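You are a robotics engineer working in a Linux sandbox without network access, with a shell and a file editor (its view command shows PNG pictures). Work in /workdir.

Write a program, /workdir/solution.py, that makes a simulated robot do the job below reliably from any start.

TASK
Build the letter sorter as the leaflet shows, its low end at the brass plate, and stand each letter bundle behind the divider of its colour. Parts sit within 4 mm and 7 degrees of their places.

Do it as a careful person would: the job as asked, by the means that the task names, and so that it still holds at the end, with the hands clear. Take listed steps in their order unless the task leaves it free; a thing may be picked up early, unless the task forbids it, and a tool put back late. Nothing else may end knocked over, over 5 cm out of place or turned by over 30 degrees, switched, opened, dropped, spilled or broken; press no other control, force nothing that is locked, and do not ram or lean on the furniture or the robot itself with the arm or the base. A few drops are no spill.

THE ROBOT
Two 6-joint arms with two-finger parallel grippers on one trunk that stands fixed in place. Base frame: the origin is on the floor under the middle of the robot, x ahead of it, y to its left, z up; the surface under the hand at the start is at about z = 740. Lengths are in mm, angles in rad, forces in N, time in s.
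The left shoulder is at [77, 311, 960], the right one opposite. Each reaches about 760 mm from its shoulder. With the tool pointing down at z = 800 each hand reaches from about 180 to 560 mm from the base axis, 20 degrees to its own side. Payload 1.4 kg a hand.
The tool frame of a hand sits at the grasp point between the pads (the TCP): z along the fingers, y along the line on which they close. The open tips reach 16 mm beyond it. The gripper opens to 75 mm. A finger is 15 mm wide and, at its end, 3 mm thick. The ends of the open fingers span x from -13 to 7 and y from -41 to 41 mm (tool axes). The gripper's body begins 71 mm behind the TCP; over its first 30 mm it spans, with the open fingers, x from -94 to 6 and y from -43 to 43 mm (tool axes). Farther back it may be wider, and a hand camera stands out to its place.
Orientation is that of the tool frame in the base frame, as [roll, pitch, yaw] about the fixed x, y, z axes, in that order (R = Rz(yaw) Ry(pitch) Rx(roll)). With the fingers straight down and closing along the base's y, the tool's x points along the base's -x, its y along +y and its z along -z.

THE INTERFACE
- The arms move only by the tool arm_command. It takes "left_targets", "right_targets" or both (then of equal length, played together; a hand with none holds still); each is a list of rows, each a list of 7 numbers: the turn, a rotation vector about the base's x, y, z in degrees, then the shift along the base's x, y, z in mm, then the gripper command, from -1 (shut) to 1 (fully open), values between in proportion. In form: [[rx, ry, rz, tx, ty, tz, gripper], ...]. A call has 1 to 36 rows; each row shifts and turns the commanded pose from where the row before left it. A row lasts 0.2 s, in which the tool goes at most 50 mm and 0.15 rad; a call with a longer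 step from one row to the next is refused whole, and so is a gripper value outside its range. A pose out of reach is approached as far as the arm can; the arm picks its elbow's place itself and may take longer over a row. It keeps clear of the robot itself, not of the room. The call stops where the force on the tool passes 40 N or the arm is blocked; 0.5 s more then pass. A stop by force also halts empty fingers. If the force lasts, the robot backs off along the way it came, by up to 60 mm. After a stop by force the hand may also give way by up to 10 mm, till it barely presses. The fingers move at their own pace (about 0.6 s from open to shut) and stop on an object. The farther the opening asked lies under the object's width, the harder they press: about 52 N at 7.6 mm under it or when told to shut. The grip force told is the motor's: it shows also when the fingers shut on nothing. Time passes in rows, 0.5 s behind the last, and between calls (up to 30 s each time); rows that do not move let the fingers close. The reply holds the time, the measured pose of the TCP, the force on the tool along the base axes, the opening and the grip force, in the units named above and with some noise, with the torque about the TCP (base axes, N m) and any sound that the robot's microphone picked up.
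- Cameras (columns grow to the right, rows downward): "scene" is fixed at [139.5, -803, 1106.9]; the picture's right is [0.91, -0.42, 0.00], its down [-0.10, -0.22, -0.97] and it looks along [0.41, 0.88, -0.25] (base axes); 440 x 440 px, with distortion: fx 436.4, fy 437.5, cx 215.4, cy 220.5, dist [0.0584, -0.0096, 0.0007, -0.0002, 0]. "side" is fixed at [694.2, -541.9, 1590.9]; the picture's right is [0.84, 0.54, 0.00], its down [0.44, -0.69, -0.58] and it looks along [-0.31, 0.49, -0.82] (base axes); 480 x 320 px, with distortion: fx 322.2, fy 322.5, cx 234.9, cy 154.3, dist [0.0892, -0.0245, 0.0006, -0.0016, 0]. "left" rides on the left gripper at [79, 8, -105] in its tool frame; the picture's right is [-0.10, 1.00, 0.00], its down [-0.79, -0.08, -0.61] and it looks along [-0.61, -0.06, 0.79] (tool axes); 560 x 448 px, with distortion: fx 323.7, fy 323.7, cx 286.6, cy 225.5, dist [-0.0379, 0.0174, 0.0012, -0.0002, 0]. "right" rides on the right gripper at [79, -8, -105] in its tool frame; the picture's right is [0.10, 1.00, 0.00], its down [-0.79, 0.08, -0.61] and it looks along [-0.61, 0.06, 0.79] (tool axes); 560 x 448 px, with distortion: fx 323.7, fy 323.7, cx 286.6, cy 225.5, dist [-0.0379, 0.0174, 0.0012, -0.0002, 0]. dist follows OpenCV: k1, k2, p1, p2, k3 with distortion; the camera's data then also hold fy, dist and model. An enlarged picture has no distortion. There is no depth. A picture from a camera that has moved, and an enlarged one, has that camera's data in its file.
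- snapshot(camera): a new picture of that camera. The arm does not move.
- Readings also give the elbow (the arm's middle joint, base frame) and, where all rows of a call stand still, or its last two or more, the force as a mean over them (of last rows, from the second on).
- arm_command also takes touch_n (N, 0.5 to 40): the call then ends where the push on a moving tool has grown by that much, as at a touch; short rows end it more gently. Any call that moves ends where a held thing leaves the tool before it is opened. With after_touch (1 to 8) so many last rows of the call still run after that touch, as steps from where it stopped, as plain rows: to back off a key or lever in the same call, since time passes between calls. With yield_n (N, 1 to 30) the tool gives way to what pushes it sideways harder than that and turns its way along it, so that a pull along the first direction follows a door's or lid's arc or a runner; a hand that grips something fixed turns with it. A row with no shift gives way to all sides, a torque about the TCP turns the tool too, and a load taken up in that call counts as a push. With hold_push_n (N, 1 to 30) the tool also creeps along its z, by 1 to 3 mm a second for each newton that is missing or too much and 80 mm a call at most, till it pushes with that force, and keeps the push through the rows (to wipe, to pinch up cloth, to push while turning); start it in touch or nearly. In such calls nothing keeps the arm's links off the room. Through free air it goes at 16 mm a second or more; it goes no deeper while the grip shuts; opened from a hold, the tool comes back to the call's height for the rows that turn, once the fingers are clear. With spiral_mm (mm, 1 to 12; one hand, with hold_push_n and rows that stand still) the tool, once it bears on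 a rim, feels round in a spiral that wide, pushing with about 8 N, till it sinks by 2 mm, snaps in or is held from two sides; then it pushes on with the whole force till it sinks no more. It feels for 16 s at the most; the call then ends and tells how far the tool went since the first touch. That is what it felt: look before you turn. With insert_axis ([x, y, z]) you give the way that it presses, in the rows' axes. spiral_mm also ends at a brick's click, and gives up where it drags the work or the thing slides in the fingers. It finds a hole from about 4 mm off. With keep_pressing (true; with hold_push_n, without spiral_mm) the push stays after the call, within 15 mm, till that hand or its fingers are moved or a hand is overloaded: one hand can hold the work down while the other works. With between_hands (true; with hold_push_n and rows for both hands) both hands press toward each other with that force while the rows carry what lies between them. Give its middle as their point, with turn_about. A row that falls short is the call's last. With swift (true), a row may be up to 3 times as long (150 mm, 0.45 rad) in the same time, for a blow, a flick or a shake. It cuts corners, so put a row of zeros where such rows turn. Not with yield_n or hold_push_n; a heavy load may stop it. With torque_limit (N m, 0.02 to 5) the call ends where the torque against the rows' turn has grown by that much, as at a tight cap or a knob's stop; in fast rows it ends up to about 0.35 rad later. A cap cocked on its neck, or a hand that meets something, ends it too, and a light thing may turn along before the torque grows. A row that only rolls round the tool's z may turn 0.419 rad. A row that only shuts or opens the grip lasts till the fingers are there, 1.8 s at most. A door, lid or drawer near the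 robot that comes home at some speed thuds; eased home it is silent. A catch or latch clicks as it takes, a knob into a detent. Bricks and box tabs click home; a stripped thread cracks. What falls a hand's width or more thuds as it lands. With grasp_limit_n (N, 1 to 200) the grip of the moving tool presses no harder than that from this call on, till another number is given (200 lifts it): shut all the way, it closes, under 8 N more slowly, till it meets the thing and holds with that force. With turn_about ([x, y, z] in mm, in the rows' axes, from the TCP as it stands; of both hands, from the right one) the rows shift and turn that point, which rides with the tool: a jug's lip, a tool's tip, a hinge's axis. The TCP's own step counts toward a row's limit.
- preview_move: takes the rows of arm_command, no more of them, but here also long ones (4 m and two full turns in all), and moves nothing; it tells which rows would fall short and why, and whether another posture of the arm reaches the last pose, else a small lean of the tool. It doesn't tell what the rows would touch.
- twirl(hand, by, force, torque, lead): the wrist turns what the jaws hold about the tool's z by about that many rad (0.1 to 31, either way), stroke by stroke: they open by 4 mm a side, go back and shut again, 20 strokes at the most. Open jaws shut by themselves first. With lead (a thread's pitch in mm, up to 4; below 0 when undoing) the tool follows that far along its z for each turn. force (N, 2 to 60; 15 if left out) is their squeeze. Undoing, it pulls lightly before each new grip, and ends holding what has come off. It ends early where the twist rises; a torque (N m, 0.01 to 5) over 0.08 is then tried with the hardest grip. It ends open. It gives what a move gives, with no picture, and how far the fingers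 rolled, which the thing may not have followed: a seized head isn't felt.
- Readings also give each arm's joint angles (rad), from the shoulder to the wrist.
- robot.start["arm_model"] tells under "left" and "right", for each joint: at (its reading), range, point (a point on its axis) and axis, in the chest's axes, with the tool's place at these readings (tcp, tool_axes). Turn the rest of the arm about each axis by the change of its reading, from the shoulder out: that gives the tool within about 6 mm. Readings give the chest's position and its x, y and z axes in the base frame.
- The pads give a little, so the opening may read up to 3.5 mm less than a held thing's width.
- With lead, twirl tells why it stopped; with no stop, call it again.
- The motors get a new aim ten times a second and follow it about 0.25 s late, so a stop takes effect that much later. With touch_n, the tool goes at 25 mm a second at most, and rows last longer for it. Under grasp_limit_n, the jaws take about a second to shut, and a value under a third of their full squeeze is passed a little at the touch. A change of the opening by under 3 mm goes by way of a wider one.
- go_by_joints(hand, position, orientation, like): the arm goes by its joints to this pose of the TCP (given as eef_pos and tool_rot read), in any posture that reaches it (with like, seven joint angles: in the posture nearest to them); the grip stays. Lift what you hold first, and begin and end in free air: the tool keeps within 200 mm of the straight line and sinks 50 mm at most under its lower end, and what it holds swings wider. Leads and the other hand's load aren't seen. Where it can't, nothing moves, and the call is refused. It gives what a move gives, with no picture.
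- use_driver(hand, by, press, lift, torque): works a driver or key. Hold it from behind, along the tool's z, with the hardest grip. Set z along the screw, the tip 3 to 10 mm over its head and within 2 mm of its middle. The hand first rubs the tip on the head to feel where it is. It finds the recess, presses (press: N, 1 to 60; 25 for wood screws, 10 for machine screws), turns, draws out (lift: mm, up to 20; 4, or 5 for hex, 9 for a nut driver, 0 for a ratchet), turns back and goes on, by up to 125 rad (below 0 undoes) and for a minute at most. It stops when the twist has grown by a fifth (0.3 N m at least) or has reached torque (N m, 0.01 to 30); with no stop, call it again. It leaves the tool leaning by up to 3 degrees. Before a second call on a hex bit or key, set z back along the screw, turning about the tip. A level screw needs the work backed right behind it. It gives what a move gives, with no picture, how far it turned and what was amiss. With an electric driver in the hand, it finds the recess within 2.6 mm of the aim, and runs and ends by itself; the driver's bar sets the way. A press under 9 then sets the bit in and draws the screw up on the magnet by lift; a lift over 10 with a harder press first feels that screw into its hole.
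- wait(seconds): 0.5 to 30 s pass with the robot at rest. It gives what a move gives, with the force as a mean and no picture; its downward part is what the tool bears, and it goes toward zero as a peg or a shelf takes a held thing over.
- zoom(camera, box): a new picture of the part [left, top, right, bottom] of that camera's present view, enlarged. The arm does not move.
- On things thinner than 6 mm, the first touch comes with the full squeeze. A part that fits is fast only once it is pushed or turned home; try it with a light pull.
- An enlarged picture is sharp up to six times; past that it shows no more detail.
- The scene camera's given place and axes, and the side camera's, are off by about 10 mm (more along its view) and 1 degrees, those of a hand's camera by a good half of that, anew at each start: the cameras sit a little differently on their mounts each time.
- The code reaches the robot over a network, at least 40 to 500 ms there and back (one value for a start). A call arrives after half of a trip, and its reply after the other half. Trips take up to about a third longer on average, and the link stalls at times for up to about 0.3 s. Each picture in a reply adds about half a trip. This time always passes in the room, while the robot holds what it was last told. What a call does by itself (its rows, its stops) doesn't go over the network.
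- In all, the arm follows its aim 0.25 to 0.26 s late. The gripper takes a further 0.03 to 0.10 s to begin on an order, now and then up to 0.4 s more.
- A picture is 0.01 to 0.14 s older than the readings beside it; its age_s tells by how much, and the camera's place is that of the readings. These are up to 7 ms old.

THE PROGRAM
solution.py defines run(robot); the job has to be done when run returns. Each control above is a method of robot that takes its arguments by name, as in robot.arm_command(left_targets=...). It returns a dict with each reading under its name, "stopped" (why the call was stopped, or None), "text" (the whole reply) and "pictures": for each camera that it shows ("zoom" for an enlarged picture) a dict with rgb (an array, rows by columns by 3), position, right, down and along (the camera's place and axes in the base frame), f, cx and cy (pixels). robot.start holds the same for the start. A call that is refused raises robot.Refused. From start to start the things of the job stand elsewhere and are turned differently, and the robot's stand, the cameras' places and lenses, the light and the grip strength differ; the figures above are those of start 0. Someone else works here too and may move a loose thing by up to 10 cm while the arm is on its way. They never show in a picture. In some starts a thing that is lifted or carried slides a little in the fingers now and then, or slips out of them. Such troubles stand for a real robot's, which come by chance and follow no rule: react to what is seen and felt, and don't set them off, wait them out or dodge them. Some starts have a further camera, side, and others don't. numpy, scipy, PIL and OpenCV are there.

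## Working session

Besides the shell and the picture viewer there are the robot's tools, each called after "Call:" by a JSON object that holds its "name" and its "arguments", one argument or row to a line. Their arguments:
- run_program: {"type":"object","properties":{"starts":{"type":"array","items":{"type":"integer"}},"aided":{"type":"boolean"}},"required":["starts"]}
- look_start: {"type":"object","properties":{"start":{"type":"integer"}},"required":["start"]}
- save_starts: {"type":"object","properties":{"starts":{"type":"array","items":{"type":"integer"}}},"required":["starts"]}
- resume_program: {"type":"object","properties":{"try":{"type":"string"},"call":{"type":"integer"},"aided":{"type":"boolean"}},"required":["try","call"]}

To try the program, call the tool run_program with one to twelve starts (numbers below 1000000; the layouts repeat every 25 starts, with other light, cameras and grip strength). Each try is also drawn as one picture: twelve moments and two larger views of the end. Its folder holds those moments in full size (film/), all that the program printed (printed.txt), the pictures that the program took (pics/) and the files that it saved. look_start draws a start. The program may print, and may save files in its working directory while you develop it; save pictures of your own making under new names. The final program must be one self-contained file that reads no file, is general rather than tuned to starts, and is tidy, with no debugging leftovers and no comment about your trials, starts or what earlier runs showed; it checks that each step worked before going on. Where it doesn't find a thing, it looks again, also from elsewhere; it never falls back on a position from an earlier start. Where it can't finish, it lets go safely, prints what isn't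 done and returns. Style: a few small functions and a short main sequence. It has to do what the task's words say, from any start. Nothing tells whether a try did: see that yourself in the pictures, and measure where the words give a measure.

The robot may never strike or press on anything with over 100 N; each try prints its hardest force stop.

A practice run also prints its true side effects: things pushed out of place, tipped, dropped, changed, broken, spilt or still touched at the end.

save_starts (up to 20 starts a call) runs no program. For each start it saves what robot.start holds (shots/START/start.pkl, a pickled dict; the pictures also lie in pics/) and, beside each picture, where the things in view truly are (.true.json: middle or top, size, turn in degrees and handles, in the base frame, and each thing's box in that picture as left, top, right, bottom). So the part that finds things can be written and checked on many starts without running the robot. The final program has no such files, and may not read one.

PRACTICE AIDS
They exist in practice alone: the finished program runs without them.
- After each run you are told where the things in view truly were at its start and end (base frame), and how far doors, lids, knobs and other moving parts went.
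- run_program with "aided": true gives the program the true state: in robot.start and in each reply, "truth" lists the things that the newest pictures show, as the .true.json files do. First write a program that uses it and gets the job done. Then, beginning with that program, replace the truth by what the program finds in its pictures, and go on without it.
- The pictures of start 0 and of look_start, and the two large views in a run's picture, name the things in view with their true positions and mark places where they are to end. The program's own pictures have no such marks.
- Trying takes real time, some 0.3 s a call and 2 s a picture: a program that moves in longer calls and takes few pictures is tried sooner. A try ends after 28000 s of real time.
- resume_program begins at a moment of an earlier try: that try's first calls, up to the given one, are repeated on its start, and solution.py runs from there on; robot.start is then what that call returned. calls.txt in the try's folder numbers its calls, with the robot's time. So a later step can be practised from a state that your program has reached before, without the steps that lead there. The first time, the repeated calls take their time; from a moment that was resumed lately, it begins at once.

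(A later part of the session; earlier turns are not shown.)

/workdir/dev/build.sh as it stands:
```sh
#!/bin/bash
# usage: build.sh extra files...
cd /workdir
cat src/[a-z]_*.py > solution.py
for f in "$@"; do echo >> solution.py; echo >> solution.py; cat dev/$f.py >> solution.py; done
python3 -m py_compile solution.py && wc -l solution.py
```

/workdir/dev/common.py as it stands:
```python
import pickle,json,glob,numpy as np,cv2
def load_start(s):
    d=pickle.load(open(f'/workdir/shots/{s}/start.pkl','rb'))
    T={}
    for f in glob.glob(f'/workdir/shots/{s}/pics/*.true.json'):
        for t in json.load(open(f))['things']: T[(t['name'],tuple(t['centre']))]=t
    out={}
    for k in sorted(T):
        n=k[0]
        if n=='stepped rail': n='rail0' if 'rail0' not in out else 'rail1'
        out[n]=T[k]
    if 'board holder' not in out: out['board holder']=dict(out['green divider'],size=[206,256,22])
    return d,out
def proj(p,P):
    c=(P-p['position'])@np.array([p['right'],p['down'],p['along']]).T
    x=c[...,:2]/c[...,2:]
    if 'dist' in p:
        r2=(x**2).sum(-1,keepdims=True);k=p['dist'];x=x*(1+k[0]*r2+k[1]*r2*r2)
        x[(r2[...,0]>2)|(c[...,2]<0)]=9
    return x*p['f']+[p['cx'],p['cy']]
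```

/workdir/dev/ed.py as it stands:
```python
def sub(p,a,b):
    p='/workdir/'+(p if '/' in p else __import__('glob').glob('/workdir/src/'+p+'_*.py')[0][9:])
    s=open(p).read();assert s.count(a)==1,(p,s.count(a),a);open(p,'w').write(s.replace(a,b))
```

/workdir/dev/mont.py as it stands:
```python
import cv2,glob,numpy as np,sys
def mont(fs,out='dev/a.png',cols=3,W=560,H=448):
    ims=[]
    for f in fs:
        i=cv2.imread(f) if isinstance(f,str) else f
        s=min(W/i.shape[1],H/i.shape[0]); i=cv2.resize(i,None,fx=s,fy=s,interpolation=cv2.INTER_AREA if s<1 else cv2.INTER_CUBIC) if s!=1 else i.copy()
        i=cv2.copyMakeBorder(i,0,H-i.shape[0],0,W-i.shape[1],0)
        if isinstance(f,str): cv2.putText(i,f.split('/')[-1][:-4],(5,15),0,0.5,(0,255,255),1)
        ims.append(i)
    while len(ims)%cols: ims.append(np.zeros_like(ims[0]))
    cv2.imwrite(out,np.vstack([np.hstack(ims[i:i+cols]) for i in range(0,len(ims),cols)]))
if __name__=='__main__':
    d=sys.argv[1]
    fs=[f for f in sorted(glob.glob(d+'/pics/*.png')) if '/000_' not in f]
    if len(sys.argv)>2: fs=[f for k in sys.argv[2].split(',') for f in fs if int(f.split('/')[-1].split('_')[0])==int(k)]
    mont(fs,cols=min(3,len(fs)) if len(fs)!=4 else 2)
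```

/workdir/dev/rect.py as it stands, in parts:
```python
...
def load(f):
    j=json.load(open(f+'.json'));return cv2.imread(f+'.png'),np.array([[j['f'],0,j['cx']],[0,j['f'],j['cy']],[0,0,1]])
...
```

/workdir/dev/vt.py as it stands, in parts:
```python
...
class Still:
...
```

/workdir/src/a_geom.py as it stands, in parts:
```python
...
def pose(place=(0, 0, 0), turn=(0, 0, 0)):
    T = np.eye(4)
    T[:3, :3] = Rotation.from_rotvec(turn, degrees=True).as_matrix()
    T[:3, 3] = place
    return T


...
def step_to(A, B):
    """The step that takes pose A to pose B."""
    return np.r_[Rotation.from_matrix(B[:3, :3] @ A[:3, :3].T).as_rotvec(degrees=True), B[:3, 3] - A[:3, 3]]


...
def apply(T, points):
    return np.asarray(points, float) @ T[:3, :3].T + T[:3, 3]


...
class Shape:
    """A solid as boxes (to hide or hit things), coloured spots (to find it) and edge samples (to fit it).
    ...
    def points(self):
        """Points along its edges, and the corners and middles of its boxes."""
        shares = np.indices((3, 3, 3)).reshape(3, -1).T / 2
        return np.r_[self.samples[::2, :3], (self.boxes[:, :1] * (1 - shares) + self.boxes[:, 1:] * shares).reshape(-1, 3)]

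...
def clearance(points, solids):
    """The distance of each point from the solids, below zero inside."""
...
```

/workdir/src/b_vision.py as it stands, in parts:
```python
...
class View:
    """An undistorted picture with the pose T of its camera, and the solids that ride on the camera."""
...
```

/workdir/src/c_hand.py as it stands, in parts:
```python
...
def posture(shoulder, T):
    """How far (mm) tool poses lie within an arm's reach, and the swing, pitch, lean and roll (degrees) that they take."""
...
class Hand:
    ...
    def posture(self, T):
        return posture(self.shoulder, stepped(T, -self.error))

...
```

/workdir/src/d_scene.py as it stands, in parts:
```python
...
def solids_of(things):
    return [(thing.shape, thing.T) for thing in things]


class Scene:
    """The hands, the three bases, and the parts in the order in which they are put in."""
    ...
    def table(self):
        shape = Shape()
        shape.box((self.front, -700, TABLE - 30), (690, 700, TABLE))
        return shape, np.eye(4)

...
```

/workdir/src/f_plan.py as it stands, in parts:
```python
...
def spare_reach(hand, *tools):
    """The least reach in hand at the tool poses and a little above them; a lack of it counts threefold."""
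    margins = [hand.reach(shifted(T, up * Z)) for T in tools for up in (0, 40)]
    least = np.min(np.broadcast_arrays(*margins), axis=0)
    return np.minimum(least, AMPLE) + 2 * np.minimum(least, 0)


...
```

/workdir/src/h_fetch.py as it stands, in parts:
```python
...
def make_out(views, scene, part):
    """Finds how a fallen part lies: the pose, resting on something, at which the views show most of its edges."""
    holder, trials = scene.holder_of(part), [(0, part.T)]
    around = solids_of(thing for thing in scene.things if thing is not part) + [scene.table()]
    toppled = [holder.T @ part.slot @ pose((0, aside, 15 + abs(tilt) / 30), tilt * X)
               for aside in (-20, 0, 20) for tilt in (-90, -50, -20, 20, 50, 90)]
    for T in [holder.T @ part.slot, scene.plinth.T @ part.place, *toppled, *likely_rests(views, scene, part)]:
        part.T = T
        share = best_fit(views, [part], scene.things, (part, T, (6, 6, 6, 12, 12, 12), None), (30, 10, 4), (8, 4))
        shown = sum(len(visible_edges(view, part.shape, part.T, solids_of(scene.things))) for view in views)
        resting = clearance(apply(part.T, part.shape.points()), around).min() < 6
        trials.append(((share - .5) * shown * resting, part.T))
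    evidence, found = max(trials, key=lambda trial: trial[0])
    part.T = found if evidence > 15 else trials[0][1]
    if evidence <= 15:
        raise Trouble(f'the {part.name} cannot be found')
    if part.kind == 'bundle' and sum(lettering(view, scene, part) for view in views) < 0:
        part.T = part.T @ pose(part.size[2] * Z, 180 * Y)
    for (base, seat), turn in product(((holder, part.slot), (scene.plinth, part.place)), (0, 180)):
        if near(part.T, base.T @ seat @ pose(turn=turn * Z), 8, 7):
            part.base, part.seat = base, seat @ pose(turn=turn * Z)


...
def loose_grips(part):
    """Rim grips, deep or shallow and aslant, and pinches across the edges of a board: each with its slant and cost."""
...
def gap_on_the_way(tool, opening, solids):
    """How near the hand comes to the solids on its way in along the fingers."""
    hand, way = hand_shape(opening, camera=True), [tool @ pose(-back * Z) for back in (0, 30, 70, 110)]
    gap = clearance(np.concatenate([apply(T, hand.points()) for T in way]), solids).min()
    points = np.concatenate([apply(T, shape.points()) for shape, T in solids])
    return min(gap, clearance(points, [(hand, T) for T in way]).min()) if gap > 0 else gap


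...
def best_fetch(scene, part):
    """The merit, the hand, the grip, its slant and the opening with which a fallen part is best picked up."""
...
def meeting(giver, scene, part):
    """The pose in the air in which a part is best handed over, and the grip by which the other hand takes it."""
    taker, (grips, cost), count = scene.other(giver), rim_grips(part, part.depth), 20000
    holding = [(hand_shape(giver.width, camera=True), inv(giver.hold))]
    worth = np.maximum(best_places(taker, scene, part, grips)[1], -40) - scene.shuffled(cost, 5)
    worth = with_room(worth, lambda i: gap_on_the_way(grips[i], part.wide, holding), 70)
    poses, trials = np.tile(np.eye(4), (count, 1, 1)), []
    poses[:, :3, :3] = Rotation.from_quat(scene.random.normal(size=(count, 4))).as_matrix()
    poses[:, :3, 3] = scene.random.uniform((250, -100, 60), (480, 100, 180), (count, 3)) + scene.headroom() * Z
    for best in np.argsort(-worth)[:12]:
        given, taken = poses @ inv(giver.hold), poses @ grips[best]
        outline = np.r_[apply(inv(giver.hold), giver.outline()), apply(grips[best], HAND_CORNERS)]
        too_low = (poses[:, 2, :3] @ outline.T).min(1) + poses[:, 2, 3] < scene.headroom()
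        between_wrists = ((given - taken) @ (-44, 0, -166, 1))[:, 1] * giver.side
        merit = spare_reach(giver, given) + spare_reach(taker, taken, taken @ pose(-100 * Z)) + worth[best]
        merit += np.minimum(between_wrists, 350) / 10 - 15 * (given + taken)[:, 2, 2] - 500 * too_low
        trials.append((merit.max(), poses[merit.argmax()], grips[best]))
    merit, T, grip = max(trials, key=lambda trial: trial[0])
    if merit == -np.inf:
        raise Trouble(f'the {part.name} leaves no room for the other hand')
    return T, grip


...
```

View /workdir/runs/025_start28/film.png

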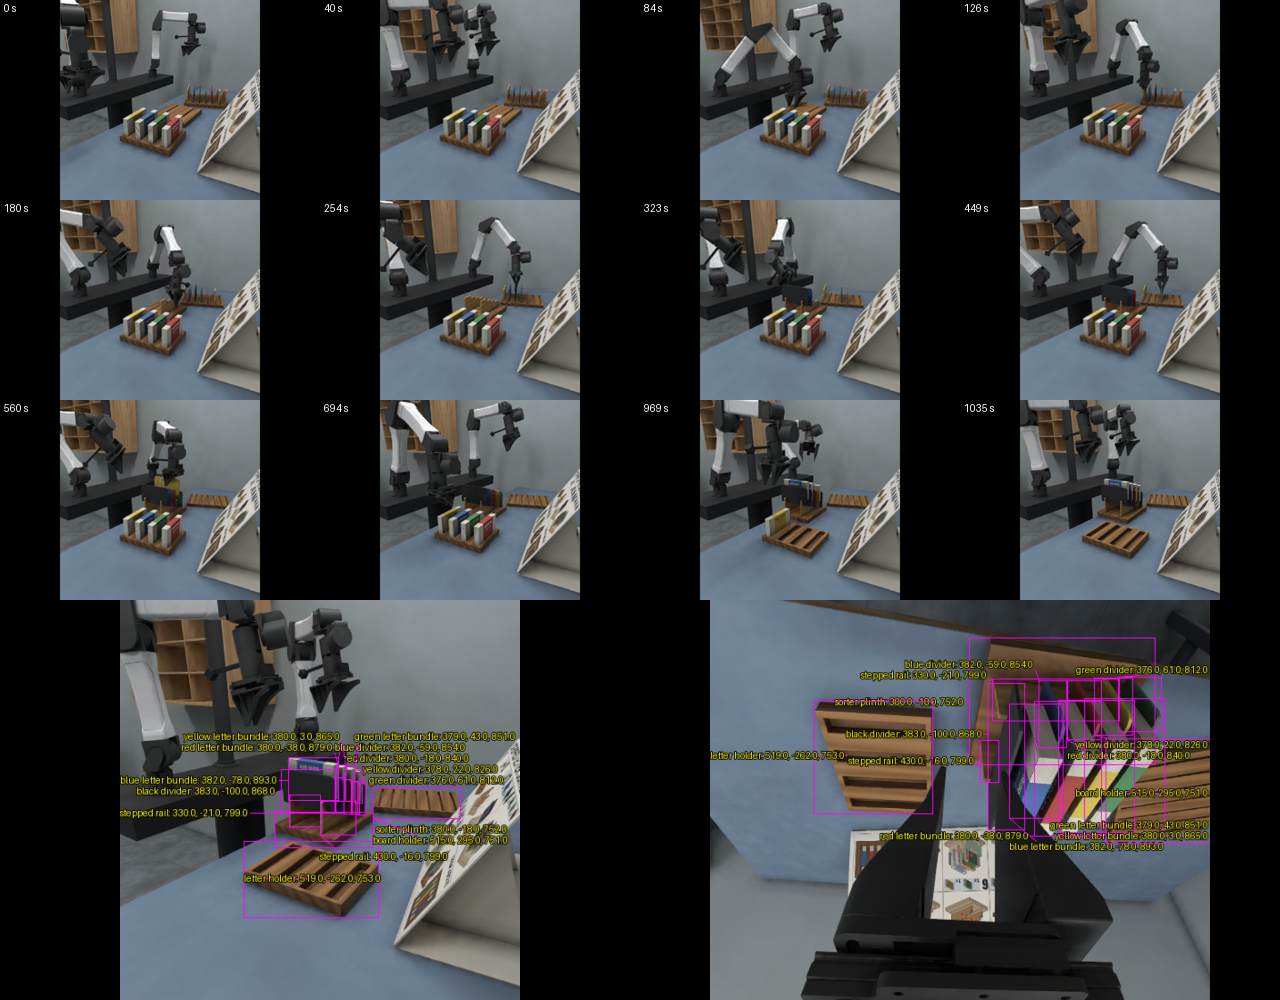

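```bash
cd /workdir; cp solution.py dev/solution_025.py; cp -r src dev/src_025; for s in 13 15 19; do echo == $s; grep -v -e ' follow ' -e ' sight ' -e ' grip ' runs/024_start$s/log.txt | cut -c1-190 | awk '/first rail|second rail/{f=1} f' | head -42; done
```

```text
== 13
104  322  take left second rail x 60 lean 0
109  330  take width 5.3 off [-0.5 0.1 0 -0.6 0.8 0.7]
112  335  SOUND heard: thud
113  336  PRACTICE DROP second rail
113  336  recover
113  336  retrieve
113  336   locate
121  353    make_out 3
121  353    make_out None mid [593.8 235.5 796.1] y [10 -0.6 -0.3] z [0.3 0 10] true [595.0, 232.0, 797.0] tilt 0
121  353   best_fetch 19 left at [-21.9 0 68] z [-3 0 -9] y [0 -10 -0] slant -0.4 open 24 world at [593 257.7 814.8] z [4 3 -9] y [-9 2 -3] [-6 -19 20 85]
122  376   take_loose
124  381    eye_on l 0.67 moved [0.4 0 0 0 0.6 0] mid [594.1 235.5 796.1] y [10 -0.6 -0.2] z [0.2 0 10] true [595.0, 232.0, 797.0] tilt 0
125  383    take left second rail x -22 lean 20
126  383     eye_on l 0.79 moved [2.7 -0.4 0.7 0.8 3.1 2.9] mid [595 234.9 798.9] y [10 -0.5 0.3] z [-0.3 0.1 10] true [595.0, 232.0, 797.0] tilt 0
128  384     eye_on l 0.86 moved [-0.2 0.1 -0.1 1.7 -0.9 0.8] mid [594.1 233.2 799.8] y [10 -0.5 0.2] z [-0.2 0 10] true [595.0, 232.0, 797.0] tilt 0
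130  386     eye_on l 0.86 moved [-0.3 0.2 0 -0.1 0.1 -0.5] mid [594.4 233.1 799.2] y [10 -0.5 0.2] z [-0.2 0 10] true [595.0, 232.0, 797.0] tilt 0
132  389     eye_on l 0.83 moved [0.2 -0.1 0.2 -2 0.9 -1.8] mid [595.3 235.2 797.4] y [10 -0.4 0.2] z [-0.2 0 10] true [595.0, 232.0, 797.0] tilt 0
134  392    take width 8.8 off [-2.1 0.3 -1.1 -0.1 7.8 -3.1]
136  397   eye_on l 0.45 moved [-0.3 0 -0.4 0 0.3 -0] mid [595.9 233.3 923.7] y [9.1 -1.7 3.6] z [-3.6 0.5 9.3] true [598.0, 231.0, 920.0] tilt 21
136  397   check_hold [20.2 0.1 -7.8 1.7 17.2 3.4]
136  397  put_back
141  410   lost 0.50 err [-8.8 9.8] 0.1
141  410   !! put_back the board holder is not where it was
141  410  recover
145  422   search board holder True [505.6 245] -99 err [17.6 14] -2.6 shares 0.34 0.10 0.24 0.12 0.12 0.07
145  422  put_back
148  442   lost 0.31 err [17.6 14] -2.6
148  442   !! put_back the board holder is not where it was
148  442  recover
152  451   search board holder True [504.4 246.6] -99 err [16.4 15.6] -2.8 shares 0.22 0.08 0.12 0.11 0.31 0.03
152  451  put_back
157  476   lost 0.49 err [-4.3 -3.5] -0.6
157  476   !! put_back the board holder is not where it was
157  476  recover
161  487   search board holder True [511.6 237.3] -98 err [23.6 6.3] -1.9 shares 0.13 0.60 0.10 0.09 0.10 0.11
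161  487  put_back
164  512   lost 0.29 err [23.6 6.3] -1.9
164  512   !! put_back the board holder is not where it was
164  512  slide board holder [0 0 0 -41.6 0 0]
165  519   SOUND heard: thud
165  519   take left yellow divider x 0 lean 0
172  532   take width 3.0 off [-0.3 -0.2 -0.1 -1.5 1 0.3]
== 15
104  339  take left second rail x 60 lean 30
111  350  take width 5.3 off [0.2 0.2 -0.1 -1 -1.7 0]
114  355  TEXT left hand out of reach, approached as far as the arm can: row 3 (row 3: joint 4 at its end (1 is at the shoulder); short by 10.0 mm and 0.017 rad) [[0.33, 1.09, 0.0, 0.35, 1.4
114  355  SOUND heard: thud
116  358  PRACTICE DROP second rail
116  358  recover
116  358  retrieve
116  358   locate
124  374    make_out 3
124  374    make_out None mid [583.9 180.4 806.5] y [8.8 -1.3 -4.6] z [4.5 -0.7 8.9] true [584.0, 179.0, 806.0] tilt 28
124  374   best_fetch -inf left at [-74 0 32] z [0 0 10] y [0 10 0] slant 0.0 open 24 world at [586.8 254.8 791.8] z [5 -1 9] y [9 -1 -5] [0 -155 -3 97]
124  374   push_out
124  374    !! push_out the second rail lies where it cannot be gripped
124  374   !! retrieve the second rail lies where it cannot be gripped
124  374  recover
124  374  retrieve
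124  374   locate
132  415    make_out 3
132  415    make_out None mid [587.7 183.3 806.4] y [8.8 -1.3 -4.7] z [4.6 -0.7 8.9] true [584.0, 179.0, 806.0] tilt 28
132  415   best_fetch -inf left at [-74 0 32] z [0 0 10] y [0 10 0] slant 0.0 open 24 world at [590.6 257.7 791.3] z [5 -1 9] y [9 -1 -5] [1 -154 -4 98]
132  415   push_out
132  415    !! push_out the second rail lies where it cannot be gripped
132  415   !! retrieve the second rail lies where it cannot be gripped
132  415  recover
132  415  retrieve
132  415   locate
140  453    make_out 3
140  453    make_out None mid [587.8 182 806.7] y [8.8 -1.3 -4.6] z [4.6 -0.6 8.9] true [584.0, 179.0, 806.0] tilt 28
140  453   best_fetch -inf left at [-74 0 32] z [0 0 10] y [0 10 0] slant 0.0 open 24 world at [590.6 256.4 791.4] z [5 -1 9] y [9 -1 -5] [0 -154 -3 97]
140  453   push_out
140  453    !! push_out the second rail lies where it cannot be gripped
140  453   !! retrieve the second rail lies where it cannot be gripped
140  453  recover
140  453  retrieve
140  453   locate
148  490    make_out 3
148  490    make_out None mid [588.1 184.9 806.9] y [8.8 -1.3 -4.6] z [4.6 -0.6 8.9] true [584.0, 179.0, 806.0] tilt 28
148  490   best_fetch -inf left at [-74 0 32] z [0 0 10] y [0 10 0] slant 0.0 open 24 world at [590.8 259.2 791.5] z [5 -1 9] y [9 -1 -5] [0 -154 -3 97]
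148  490   push_out
148  490    !! push_out the second rail lies where it cannot be gripped
148  490   !! retrieve the second rail lies where it cannot be gripped
148  490  recover
== 19
137  494  take left second rail x 60 lean 30
142  502  take width 5.3 off [-0.3 0 0.1 0 -1.1 -2.9]
145  507  SOUND heard: thud
146  509  PRACTICE DROP second rail
146  509  recover
146  509  retrieve
146  509   locate
154  527    make_out 3
154  527    make_out None mid [556.1 173.1 810.8] y [10 -0.6 -0] z [0 0 10] true [554.0, 174.0, 811.0] tilt 0
154  527   best_fetch 12 left at [-21.9 0 68] z [0 0 -10] y [0 -10 -0] slant -0.4 open 24 world at [554.8 195.1 829.3] z [4 0 -9] y [-9 1 -4] [-7 -24 -1 92]
155  554   take_loose
157  558    eye_on l 0.80 moved [0.2 0 -0.1 0 2.7 0] mid [558.7 172.9 810.8] y [10 -0.6 0] z [0 0 10] true [554.0, 174.0, 811.0] tilt 0
158  560    take left second rail x -21 lean 0
159  560     eye_on l 0.88 moved [0.2 0.4 -0.2 -0.1 -0.1 0.7] mid [558.4 172.6 811.4] y [10 -0.6 0] z [-0.1 -0.1 10] true [554.0, 174.0, 811.0] tilt 0
161  562     eye_on l 0.87 moved [-0.1 0.3 0.1 0.5 -0.1 -1.1] mid [558.3 171.9 810.4] y [10 -0.6 0] z [0 -0.1 10] true [554.0, 174.0, 811.0] tilt 0
163  567    take width 5.2 off [-0.6 0.3 0.3 -0.8 0.3 -0.1]
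165  571   eye_on l 0.79 moved [-0.3 0 0 0.1 -1.3 -0] mid [563.2 171 922.3] y [9.3 -0.7 3.6] z [-3.6 0.1 9.3] true [560.0, 174.0, 920.0] tilt 21
165  571   check_hold [21.7 0.2 0.1 -0.1 22.5 4.8]
165  571   hand_over
166  573    meeting at [62 0 11.8] z [-9 0 3] y [0 -10 -0] giver [2 -4 -58 95] taker [54 -45 33 21]
168  581    eye_on l 0.46 moved [0.3 0 -0.1 0 -1.2 0] mid [276.7 116.5 1031.3] y [9.9 1.1 -0.3] z [-0.7 8.2 5.7] true [276.0, 115.0, 1031.0] tilt 56
168  581    check_hold [22 0.2 -0.1 -1.2 22.1 5.7]
168  581    take_loose
170  588     eye_on r 0.11 moved [4 -2 1.1 1.1 9.2 -3.5] mid [282.7 114.5 1028.6] y [9.8 1.7 -0] z [-1.4 8.3 5.4] true [276.0, 115.0, 1031.0] tilt 56
170  588     !! take_loose the second rail is not where it should be
170  588    !! hand_over the second rail is not where it should be
170  588   !! retrieve the second rail is not where it should be
170  588  recover
170  588  retrieve
172  590   eye_on l 0.50 moved [0.1 0 -0.2 0 -1.3 0] mid [276.4 117.7 1030.9] y [9.9 1.1 -0.2] z [-0.7 8.2 5.7] true [276.0, 115.0, 1031.0] tilt 56
172  590   check_hold [22.2 0.3 -0.4 -2.4 21.9 6.7]
172  590   hand_over
173  597    meeting at [62 0 11.8] z [-9 0 3] y [0 -10 -0] giver [-15 -13 -54 99] taker [34 -46 34 30]
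175  603    eye_on l 0.45 moved [0.9 0 0.5 0 0.2 0] mid [414.8 11.6 1045.1] y [9.9 -1.3 0.8] z [0.6 8.1 5.9] true [415.0, 9.0, 1043.0] tilt 54
175  603    check_hold [23.2 0.2 -0.1 -3.1 22.4 8.5]
175  603    take_loose
177  608     eye_on r 0.42 moved [0.4 3.9 2 15.4 16.4 -22.8] mid [426.7 -19.7 1048] y [9.9 -1 0.5] z [0.4 7.7 6.4] true [415.0, 9.0, 1043.0] tilt 54
178  610     take right second rail x 62 lean 69
179  610      eye_on r 0.55 moved [1.3 0 -1.6 0.3 9.6 0.2] mid [435.1 -20.6 1048.7] y [9.9 -1 0.9] z [0.2 7.7 6.4] true [415.0, 9.0, 1043.0] tilt 54
181  612      eye_on r 0.56 moved [0.1 0 -0.3 0 0.7 -0] mid [435.7 -20.6 1048.8] y [9.9 -1 1] z [0.2 7.7 6.4] true [415.0, 9.0, 1043.0] tilt 54
183  617     take width 5.4 off [0.4 0.2 0.2 -0.1 -1.6 0.7]
183  617    let_go
```

```bash
cd /workdir; python3 -c "
import pickle
s=pickle.load(open('shots/0/start.pkl','rb')) if __import__('os').path.exists('shots/0/start.pkl') else None
import glob
if s is None: s=pickle.load(open(glob.glob('shots/*/start.pkl')[0],'rb'))
for k,v in s['arm_model']['right'].items(): print(k, v if k!='joints' else [(j['range']) for j in v])
"; grep -h TEXT runs/02[0-4]*/log.txt | sed 's/.*TEXT//' | sed 's/hand out of reach, approached as far as the arm can//; s/(1 is at the shoulder)//' | cut -c1-220 | head -40; cat dev/t19.py; cat dev/vt.py
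```

```text
at [0.50702, 0.21485, 0.0, 1.65073, 1.27252, 1.56783, 0.50475]
range [[-2.58309, 3.01942], [-1.53589, 2.05949], [0.0, 0.0], [0.03491, 3.05433], [-1.53589, 1.53589], [0.03491, 3.10669], [-2.05949, 2.05949]]
point [[60.0, -300.0, -40.9], [77.5, -290.3, 0.0], [77.5, -290.3, 0.0], [126.7, -262.9, 257.9], [346.9, -140.7, 244.2], [381.6, -121.4, 170.3], [347.1, -140.4, 134.9]]
axis [[0.0, 0.0, 1.0], [-0.4855, 0.8742, 0.0], [0.0, 0.0, 0.0], [-0.4855, 0.8742, 0.0], [-0.4855, 0.8742, 0.0], [-0.8742, -0.4855, -0.0034], [0.0016, 0.0043, -1.0]]
slides [False, False, False, False, False, False, False]
tcp [303.3, -139.9, 3.8]
tool_axes [[-1.0, -0.0022, -0.0016], [-0.0022, 1.0, 0.0043], [0.0016, 0.0043, -1.0]]
 right : row 5 (row 5: joint 4 at its end ; short by 11.0 mm and 0.0 rad) [[0.54, -0.2, 0.0, 1.57, 1.4, 1.66, 0.43], [-0.47, -0.48, 0.0, 1.91, 1.54, 0.74, -1.39]]
 left : row 3 (row 3: joint 4 at its end ; short by 10.0 mm and 0.017 rad) [[0.33, 1.09, 0.0, 0.35, 1.44, 1.01, -1.36], [-0.07, -0.52, 0.0, 2.24, 0.97, 1.54, 0.08]]
 right : row 7 (row 7: joint 4, 5 at its end ; short by 2.0 mm and 0.07 rad) [[0.34, 0.16, 0.0, 1.68, 0.43, 0.4, -1.26], [-0.04, 0.07, 0.0, 2.4, -1.47, 0.07, -0.21]]
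 right : row 3 (row 3: joint 5 at its end ; short by 3.0 mm and 0.052 rad) [[0.34, 0.16, 0.0, 1.68, 0.43, 0.4, -1.26], [-0.04, 0.05, 0.0, 2.38, -1.34, 0.04, -0.26]]
 right : row 4 (row 4: joint 5 at its end ; short by 5.0 mm and 0.087 rad) [[0.54, -0.19, 0.0, 1.69, 1.35, 1.64, 0.45], [-0.03, 0.09, 0.0, 2.37, -1.46, 0.04, -0.14]]
 right : row 6 (row 6: joint 4 at its end ; short by 5.0 mm and 0.07 rad) [[0.06, 1.18, 0.0, 0.52, 1.2, 0.64, -1.43], [-0.04, 0.07, 0.0, 2.44, -1.55, 0.13, -0.22]]
 left : row 1 (row 1: joint 4 at its end ; short by 16.0 mm and 0.035 rad) [[-0.08, 0.9, 0.0, 0.78, 1.4, 0.64, -1.64], [0.08, 0.12, 0.0, 1.34, 1.46, 1.61, 0.19]]
 left : row 1 (row 1: joint 4 at its end ; short by 9.0 mm and 0.017 rad) [[-0.09, 0.88, 0.0, 0.8, 1.41, 0.63, -1.67], [0.08, 0.11, 0.0, 1.35, 1.45, 1.61, 0.2]]
 left : row 1 (row 1: joint 4 at its end ; short by 16.0 mm and 0.035 rad) [[-0.09, 0.9, 0.0, 0.79, 1.4, 0.62, -1.66], [0.08, 0.11, 0.0, 1.35, 1.45, 1.61, 0.2]]
 left : row 1 (row 1: joint 4 at its end ; short by 15.0 mm and 0.017 rad) [[-0.09, 0.9, 0.0, 0.79, 1.4, 0.62, -1.67], [0.08, 0.11, 0.0, 1.35, 1.45, 1.61, 0.19]]
from vt import *
def gd(g): return 'at %s z %s y %s'%(g[:3,3],g[:3,2],g[:3,1])
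for d,n,name in (('023_start13',481,'green bundle'),('023_start15',362,'red bundle')):
    d='/workdir/runs/'+d;sc,_,S,by=load_state(d,n,'m');sc.front=S['front'];part=by[name]
    for t in sc.parts: t.place=S['place'][t.name]
    t=time.time();print(best_fetch(sc,part)[0],time.time()-t)
    for m,h,g,shift in pushes(sc,part):
        if m<-100: continue
        T=part.T;part.T=shifted(T,shift);r=best_fetch(sc,part);w=part.T@r[2]@r[3];part.T=T
        print(m,h.name,shift,spare_reach(h,T@g),r[0],r[1].name,gd(r[2]),gd(w),r[1].posture(w))
    print(time.time()-t)
import sys,time,os; sys.path.insert(0,'/workdir/dev')
from common import load_start,json,glob,pickle
from mont import mont
for f in sorted(glob.glob('/workdir/src/[a-z]_*.py')): exec(compile(open(f).read() if 'a_geom' in f else open(f).read(),f,'exec'))
np.set_printoptions(precision=2,suppress=True,linewidth=160,legacy='1.25')
def heading(T): return bearing(T[:, 0])
def load_pic(f):
    p=json.load(open(f.replace('.png','.json')));p['rgb']=cv2.imread(f)[...,::-1]
    return p
def true_poses(s):
    d,T=load_start(s%25)
    return [on_table(*T[n]['centre'][:2],T[n]['yaw']) for n in ('board holder','letter holder','sorter plinth')]
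def overlay(view,things,solids,k=2):
    im=cv2.resize(np.clip(view.rgb[...,::-1],0,255).astype(np.uint8),None,fx=k,fy=k,interpolation=cv2.INTER_CUBIC)
    for t in things:
        s=visible_edges(view,t.shape,t.T,[(o.shape,o.T) for o in solids])
        if not len(s): continue
        off,st,g,w=edge_candidates(view,s,4)
        ok=((abs(off)<1.3)&(st>.15)).any(1)
        for u,o in zip((view.project(s[:,:3])+.5)*k-.5,ok): cv2.circle(im,tuple(np.round(u*4).astype(int)),4,(0,255,0) if o else (255,0,255),-1,8,2)
    return im
class Still:
    def __init__(s,st,f=None): s.start,_=load_start(st%25);s.f=f
    def zoom(s,camera,box): return dict(pictures=dict(zoom=load_pic(s.f)))
def rundir(d):
    return d if os.path.isdir(d) else sorted(glob.glob('/workdir/runs/*_start%s'%d))[-1]
def pic_of(d,n):
    z=[int(l.split()[0]) for l in open(d+'/calls.txt') if 'zoom' in l]
    return sorted(glob.glob(d+'/pics/*_zoom.png'),key=lambda f:int(f.split('/')[-1].split('_')[0]))[z.index(n)]
def load_state(d,n,tag=None):
    d=rundir(str(d));f=sorted(glob.glob(d+'/st_%03d_%s.pkl'%(n,tag or '*')))[0];S=pickle.load(open(f,'rb'))
    sc=Scene(Still(int(d.split('start')[-1])));by={t.name:t for t in sc.things}
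    for t in sc.things: t.T,t.base,t.seat=S['T'][t.name],by.get(S['base'][t.name]),S['seat'][t.name]
    for h in sc.hands:
        H=S['hands'][h.name];h.read,h.mount,h.balance,h.width,h.hold,h.part=H['read'],H['mount'],H['balance'],H['width'],H['hold'],by.get(H['part'])
        h.error=step_to(h.read,H['T']);h.shape=hand_shape(h.width)
    views=[]
    Ts=S['views'] if 'views' in S else [S['view']]
    for k,T in zip(range(n-len(Ts)+1,n+1),Ts):
        p=load_pic(pic_of(d,k));h=min(sc.hands,key=lambda h:norm((h.T@h.mount)[:3,3]-T[:3,3]))
        v=View(p,T,h.balance,[(h.shape,inv(h.mount))]);v.hand=h;v.pic=p;views.append(v)
    return sc,views,S,by
def residuals(view,thing,solids,radius=5):
    "per model edge: middle, direction, n, median px offset, px per mm along the local axes"
    s=visible_edges(view,thing.shape,thing.T,[(o.shape,o.T) for o in solids])
    if not len(s): return []
    off,st,g,w=edge_candidates(view,s,radius);loc=apply(inv(thing.T),s[:,:3]);d=s[:,3:6]@thing.T[:3,:3];g=g@thing.T[:3,:3]
    foot=loc-(loc*d).sum(1,keepdims=True)*d;key=np.round(np.c_[foot,d*10],1)+0.;out=[]
    for k in np.unique(key,axis=0):
        m=(key==k).all(1)&(st[:,0]>.1)
        if m.sum()>2: out.append((k[:3],k[3:]/10,m.sum(),np.median(off[m,0]),np.median(st[m,0]),g[m].mean(0)))
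    return out
```

```bash
cd /workdir; cat dev/ed.py; python3 - <<'E'
import sys; sys.path.insert(0,'dev')
from ed import sub
sub('h','''    around = solids_of(thing for thing in scene.things if thing is not part) + [scene.table()]
    toppled =''','''    others = solids_of(other for other in scene.parts if other is not part)
    around = others + solids_of(scene.bases) + [scene.table()]
    toppled =''')
sub('h','''        resting = clearance(apply(part.T, part.shape.points()), around).min() < 6
        trials.append(((share - .5) * shown * resting, part.T))''','''        points = apply(part.T, part.shape.points())
        possible = clearance(points, around).min() < 6 < np.median(clearance(points, others)) + 3
        trials.append(((share - .5) * shown * possible, part.T))''')
sub('h','''spare_reach(giver, given) + spare''','''spare_reach(giver, given, given @ pose(-70 * Z)) + spare''')
E
cat > dev/t20.py <<'E'
from vt import *
for d,name in (('024_start13','second rail'),('024_start17','second rail'),('024_start19','second rail'),('024_start15','second rail')):
    d='/workdir/runs/'+d
    ns=[int(f.split('_')[-2]) for f in sorted(glob.glob(d+'/st_*_M.pkl')) if pickle.load(open(f,'rb'))['part']==name][:1]
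    for n in ns:
        S=pickle.load(open(d+'/st_%03d_M.pkl'%n,'rb'));S2=dict(S)
        sc=Scene(Still(int(d.split('start')[-1])));by={t.name:t for t in sc.things}
        for t in sc.things: t.T,t.base,t.seat=S['T'][t.name],by.get(S['base'][t.name]),S['seat'][t.name]
        sc.front=S['front'];views=[]
        for rgb,f,c,T,r in pickle.load(open(d+'/views_%03d.pkl'%n,'rb')):
            v=View(dict(rgb=rgb,f=f,cx=c[0],cy=c[1]),T);v.rgb=rgb.astype(np.float32);sh=Shape();sh.boxes=r[0];v.riders=[(sh,r[1])];views.append(v)
        part=by[name];t=time.time()
        try: make_out(views,sc,part)
        except Trouble as e: print(e)
        print(d[-11:],n,part.base and part.base.name,apply(part.T,part.middle),part.T[:3,2],[(x['centre'],x['tilt']) for x in S['truth'] if x['name']=='stepped rail'],time.time()-t)
        if not part.base:
            r=best_fetch(sc,part);print('  fetch',r[0],r[2][:3,3],r[2][:3,2],r[3][1,2])
E
cd dev; python3 t20.py
```

```text
def sub(p,a,b):
    p='/workdir/'+(p if '/' in p else __import__('glob').glob('/workdir/src/'+p+'_*.py')[0][9:])
    s=open(p).read();assert s.count(a)==1,(p,s.count(a),a);open(p,'w').write(s.replace(a,b))
024_start13 121 None [531.39 234.85 807.72] [-0.38 -0.02  0.92] [([532.0, 231.0, 808.0], 22), ([595.0, 232.0, 797.0], 0)] 14.15442943572998
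  fetch -inf [-74.   0.  32.] [0. 0. 1.] 0.0
024_start17 150 board holder [567.13 179.01 797.21] [-0.01  0.    1.  ] [([565.0, 179.0, 797.0], 0), ([602.0, 182.0, 797.0], 0)] 20.065948486328125
024_start19 154 None [556.12 173.09 810.77] [0. 0. 1.] [([554.0, 174.0, 811.0], 0), ([580.0, 173.0, 797.0], 0)] 15.764297246932983
  fetch 12.112004708091641 [-21.92   0.    68.  ] [-0.  0. -1.] -0.374606593415912
024_start15 124 None [583.85 180.4  806.54] [ 0.45 -0.07  0.89] [([584.0, 179.0, 806.0], 28), ([606.0, 170.0, 797.0], 5)] 15.34512209892273
  fetch -inf [-74.   0.  32.] [0. 0. 1.] 0.0
```

```bash
cd /workdir/dev; cat >> vt.py <<'E'
def load_M(d,n):
    S=pickle.load(open(d+'/st_%03d_M.pkl'%n,'rb'))
    sc=Scene(Still(int(d.split('start')[-1])));by={t.name:t for t in sc.things}
    for t in sc.things: t.T,t.base,t.seat=S['T'][t.name],by.get(S['base'][t.name]),S['seat'][t.name]
    for t in sc.parts: t.place=S['place'][t.name]
    for h in sc.hands:
        H=S['hands'][h.name];h.read,h.mount=H['read'],H['mount'];h.error=step_to(h.read,H['T'])
    sc.front=S['front'];views=[]
    for rgb,f,c,T,r in pickle.load(open(d+'/views_%03d.pkl'%n,'rb')):
        v=View(dict(rgb=rgb,f=f,cx=c[0],cy=c[1]),T);v.rgb=rgb.astype(np.float32);sh=Shape();sh.boxes=r[0];v.riders=[(sh,r[1])];views.append(v)
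    return sc,views,S,by[S['part']]
E
cat > t21.py <<'E'
from vt import *
for d,n in (('024_start13',121),('024_start15',124)):
    sc,views,S,part=load_M('/workdir/runs/'+d,n)
    f='/tmp/%s_%d.npy'%(d,n)
    if os.path.exists(f): part.T=np.load(f)
    else: make_out(views,sc,part);np.save(f,part.T)
    (grips, slants, cost), solids = loose_grips(part), solids_of(sc.things) + [sc.table()]
    tools=part.T@grips@slants;print(len(grips))
    reach=np.array([spare_reach(h,tools,tools@pose(-80*Z)) for h in sc.hands])
    for op in (24,16):
      print('opening',op)
      for i in np.nonzero(tools[:,2,2]<-.2)[0]:
        g=gap_on_the_way(tools[i],op,solids)
        if g>.5: print(grips[i,:3,3],grips[i,:3,2],grips[i,1,1],slants[i,1,2],'gap %.1f'%g,reach[:,i],sc.hands[0].posture(tools[i])[1].round(),'%.0f'%cost[i])
E
python3 t21.py 2>&1 | cut -c1-170 | head -70
```

```text
747
opening 24
[92.    0.   43.12] [-0.77  0.   -0.64] 1.0 -0.374606593415912 gap 2.0 [-493.28  -97.86] [-30.  36.  32. -27.] 23
[92.    0.   58.79] [-0.77  0.   -0.64] 1.0 0.0 gap 3.3 [-321.01 -202.87] [-35.  26.  49. -31.] 12
[92.    0.   58.79] [-0.77  0.   -0.64] 1.0 -0.374606593415912 gap 2.0 [-484.66  -85.81] [-30.  36.  32. -27.] 23
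[92.    0.   58.79] [-0.94  0.   -0.34] -0.9999999999999999 0.374606593415912 gap 1.1 [-1305.86   -74.62] [-30.  57.  38. 172.] 22
[92.    0.   74.46] [-0.77  0.   -0.64] 1.0 -0.374606593415912 gap 2.0 [-477.09  -77.59] [-31.  36.  31. -27.] 23
[92.    0.   74.46] [-0.94  0.   -0.34] 0.9999999999999999 -0.374606593415912 gap 1.8 [-621.26 -129.95] [-31.  58.  37.  -7.] 22
[92.    0.   74.46] [-0.94  0.   -0.34] -0.9999999999999999 0.374606593415912 gap 1.9 [-1310.05   -66.08] [-30.  58.  38. 172.] 22
[92.    0.   90.12] [-0.94  0.   -0.34] -0.9999999999999999 0.0 gap 1.0 [-1393.88    20.  ] [-35.  57.  55. 174.] 11
[92.    0.   90.12] [-0.94  0.   -0.34] -0.9999999999999999 0.374606593415912 gap 3.8 [-1314.27   -58.87] [-30.  58.  37. 173.] 22
[50.38  0.   96.  ] [ 0.34  0.   -0.94] -0.9999999999999999 0.374606593415912 gap 0.7 [ -67.78 -771.74] [ -3.   0. -18.  88.] 21
opening 16
[92.    0.   58.79] [-0.77  0.   -0.64] 1.0 0.0 gap 3.3 [-321.01 -202.87] [-35.  26.  49. -31.] 12
[92.    0.   74.46] [-0.77  0.   -0.64] 1.0 0.0 gap 2.5 [-339.37 -208.34] [-35.  26.  48. -31.] 12
[92.    0.   90.12] [-0.94  0.   -0.34] -0.9999999999999999 0.0 gap 1.0 [-1393.88    20.  ] [-35.  57.  55. 174.] 11
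747
opening 24
[92.    0.   43.12] [-0.77  0.   -0.64] 1.0 0.374606593415912 gap 1.9 [-343.09 -983.05] [-38.  22.  40. -72.] 23
[65.78  0.   96.  ] [ 0.64  0.   -0.77] 1.0 0.374606593415912 gap 2.0 [-210.55 -869.37] [-13.  -7. -37. -65.] 22
[65.78  0.   96.  ] [ 0.34  0.   -0.94] 0.9999999999999999 0.374606593415912 gap 2.6 [-296.86 -707.38] [-19.  -2. -19. -70.] 21
[65.78  0.   96.  ] [-0.  0. -1.] 1.0 0.374606593415912 gap 3.6 [-355.44 -505.67] [-24.   3.  -2. -74.] 20
[65.78  0.   96.  ] [-0.34  0.   -0.94] -0.9999999999999999 -0.374606593415912 gap 2.6 [-364.18 -473.13] [-21.   6.  17.  96.] 21
[65.78  0.   96.  ] [-0.64  0.   -0.77] -1.0 -0.374606593415912 gap 1.9 [-398.59 -246.6 ] [-26.  11.  35.  95.] 22
[50.38  0.   96.  ] [ 0.64  0.   -0.77] 1.0 0.374606593415912 gap 2.1 [-215.4  -904.14] [-12.  -6. -37. -67.] 22
[50.38  0.   96.  ] [ 0.34  0.   -0.94] -0.9999999999999999 -0.374606593415912 gap 2.7 [-222.9  -877.81] [ -9.   2. -19.  99.] 21
[-58.08   0.    54.  ] [ 0.34  0.   -0.94] -0.9999999999999999 -0.374606593415912 gap 1.4 [ -189.11 -1073.54] [  3.   6. -18.  87.] 20
[-58.08   0.    54.  ] [-0.  0. -1.] -1.0 -0.374606593415912 gap 1.9 [-203.66 -876.43] [-3.  4. -0. 85.] 19
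[-58.08   0.    54.  ] [-0.34  0.   -0.94] -0.9999999999999999 -0.374606593415912 gap 1.4 [-203.17 -635.56] [-8.  3. 18. 83.] 20
[-75.4    0.    38.83] [ 0.77  0.   -0.64] 1.0 0.374606593415912 gap 0.5 [ -207.   -1209.25] [  4.   5. -46. -83.] 22
opening 16
[-58.08   0.    54.  ] [ 0.64  0.   -0.77] 1.0 0.0 gap 1.3 [ -513.56 -1312.07] [ -0.  31. -37. -98.] 10
[-58.08   0.    54.  ] [ 0.34  0.   -0.94] -0.9999999999999999 0.0 gap 1.3 [ -500.24 -1279.35] [  2.  28. -16.  81.] 9
[-58.08   0.    54.  ] [-0.  0. -1.] -1.0 0.0 gap 1.3 [ -515.48 -1085.98] [-3. 26.  1. 86.] 8
[-58.08   0.    54.  ] [-0.34  0.   -0.94] -0.9999999999999999 0.0 gap 1.3 [-517.31 -848.09] [-9. 26. 19. 91.] 9
[-75.4    0.    38.83] [ 0.77  0.   -0.64] 1.0 0.0 gap 1.3 [ -497.48 -1412.86] [   4.   36.  -45. -105.] 11
[-75.4    0.    38.83] [ 0.77  0.   -0.64] -1.0 0.0 gap 2.7 [ -457.88 -1502.52] [ 10.  41. -41.  69.] 11
```

```bash
cd /workdir; dev/build.sh dbg
```

```text
1810 solution.py
```

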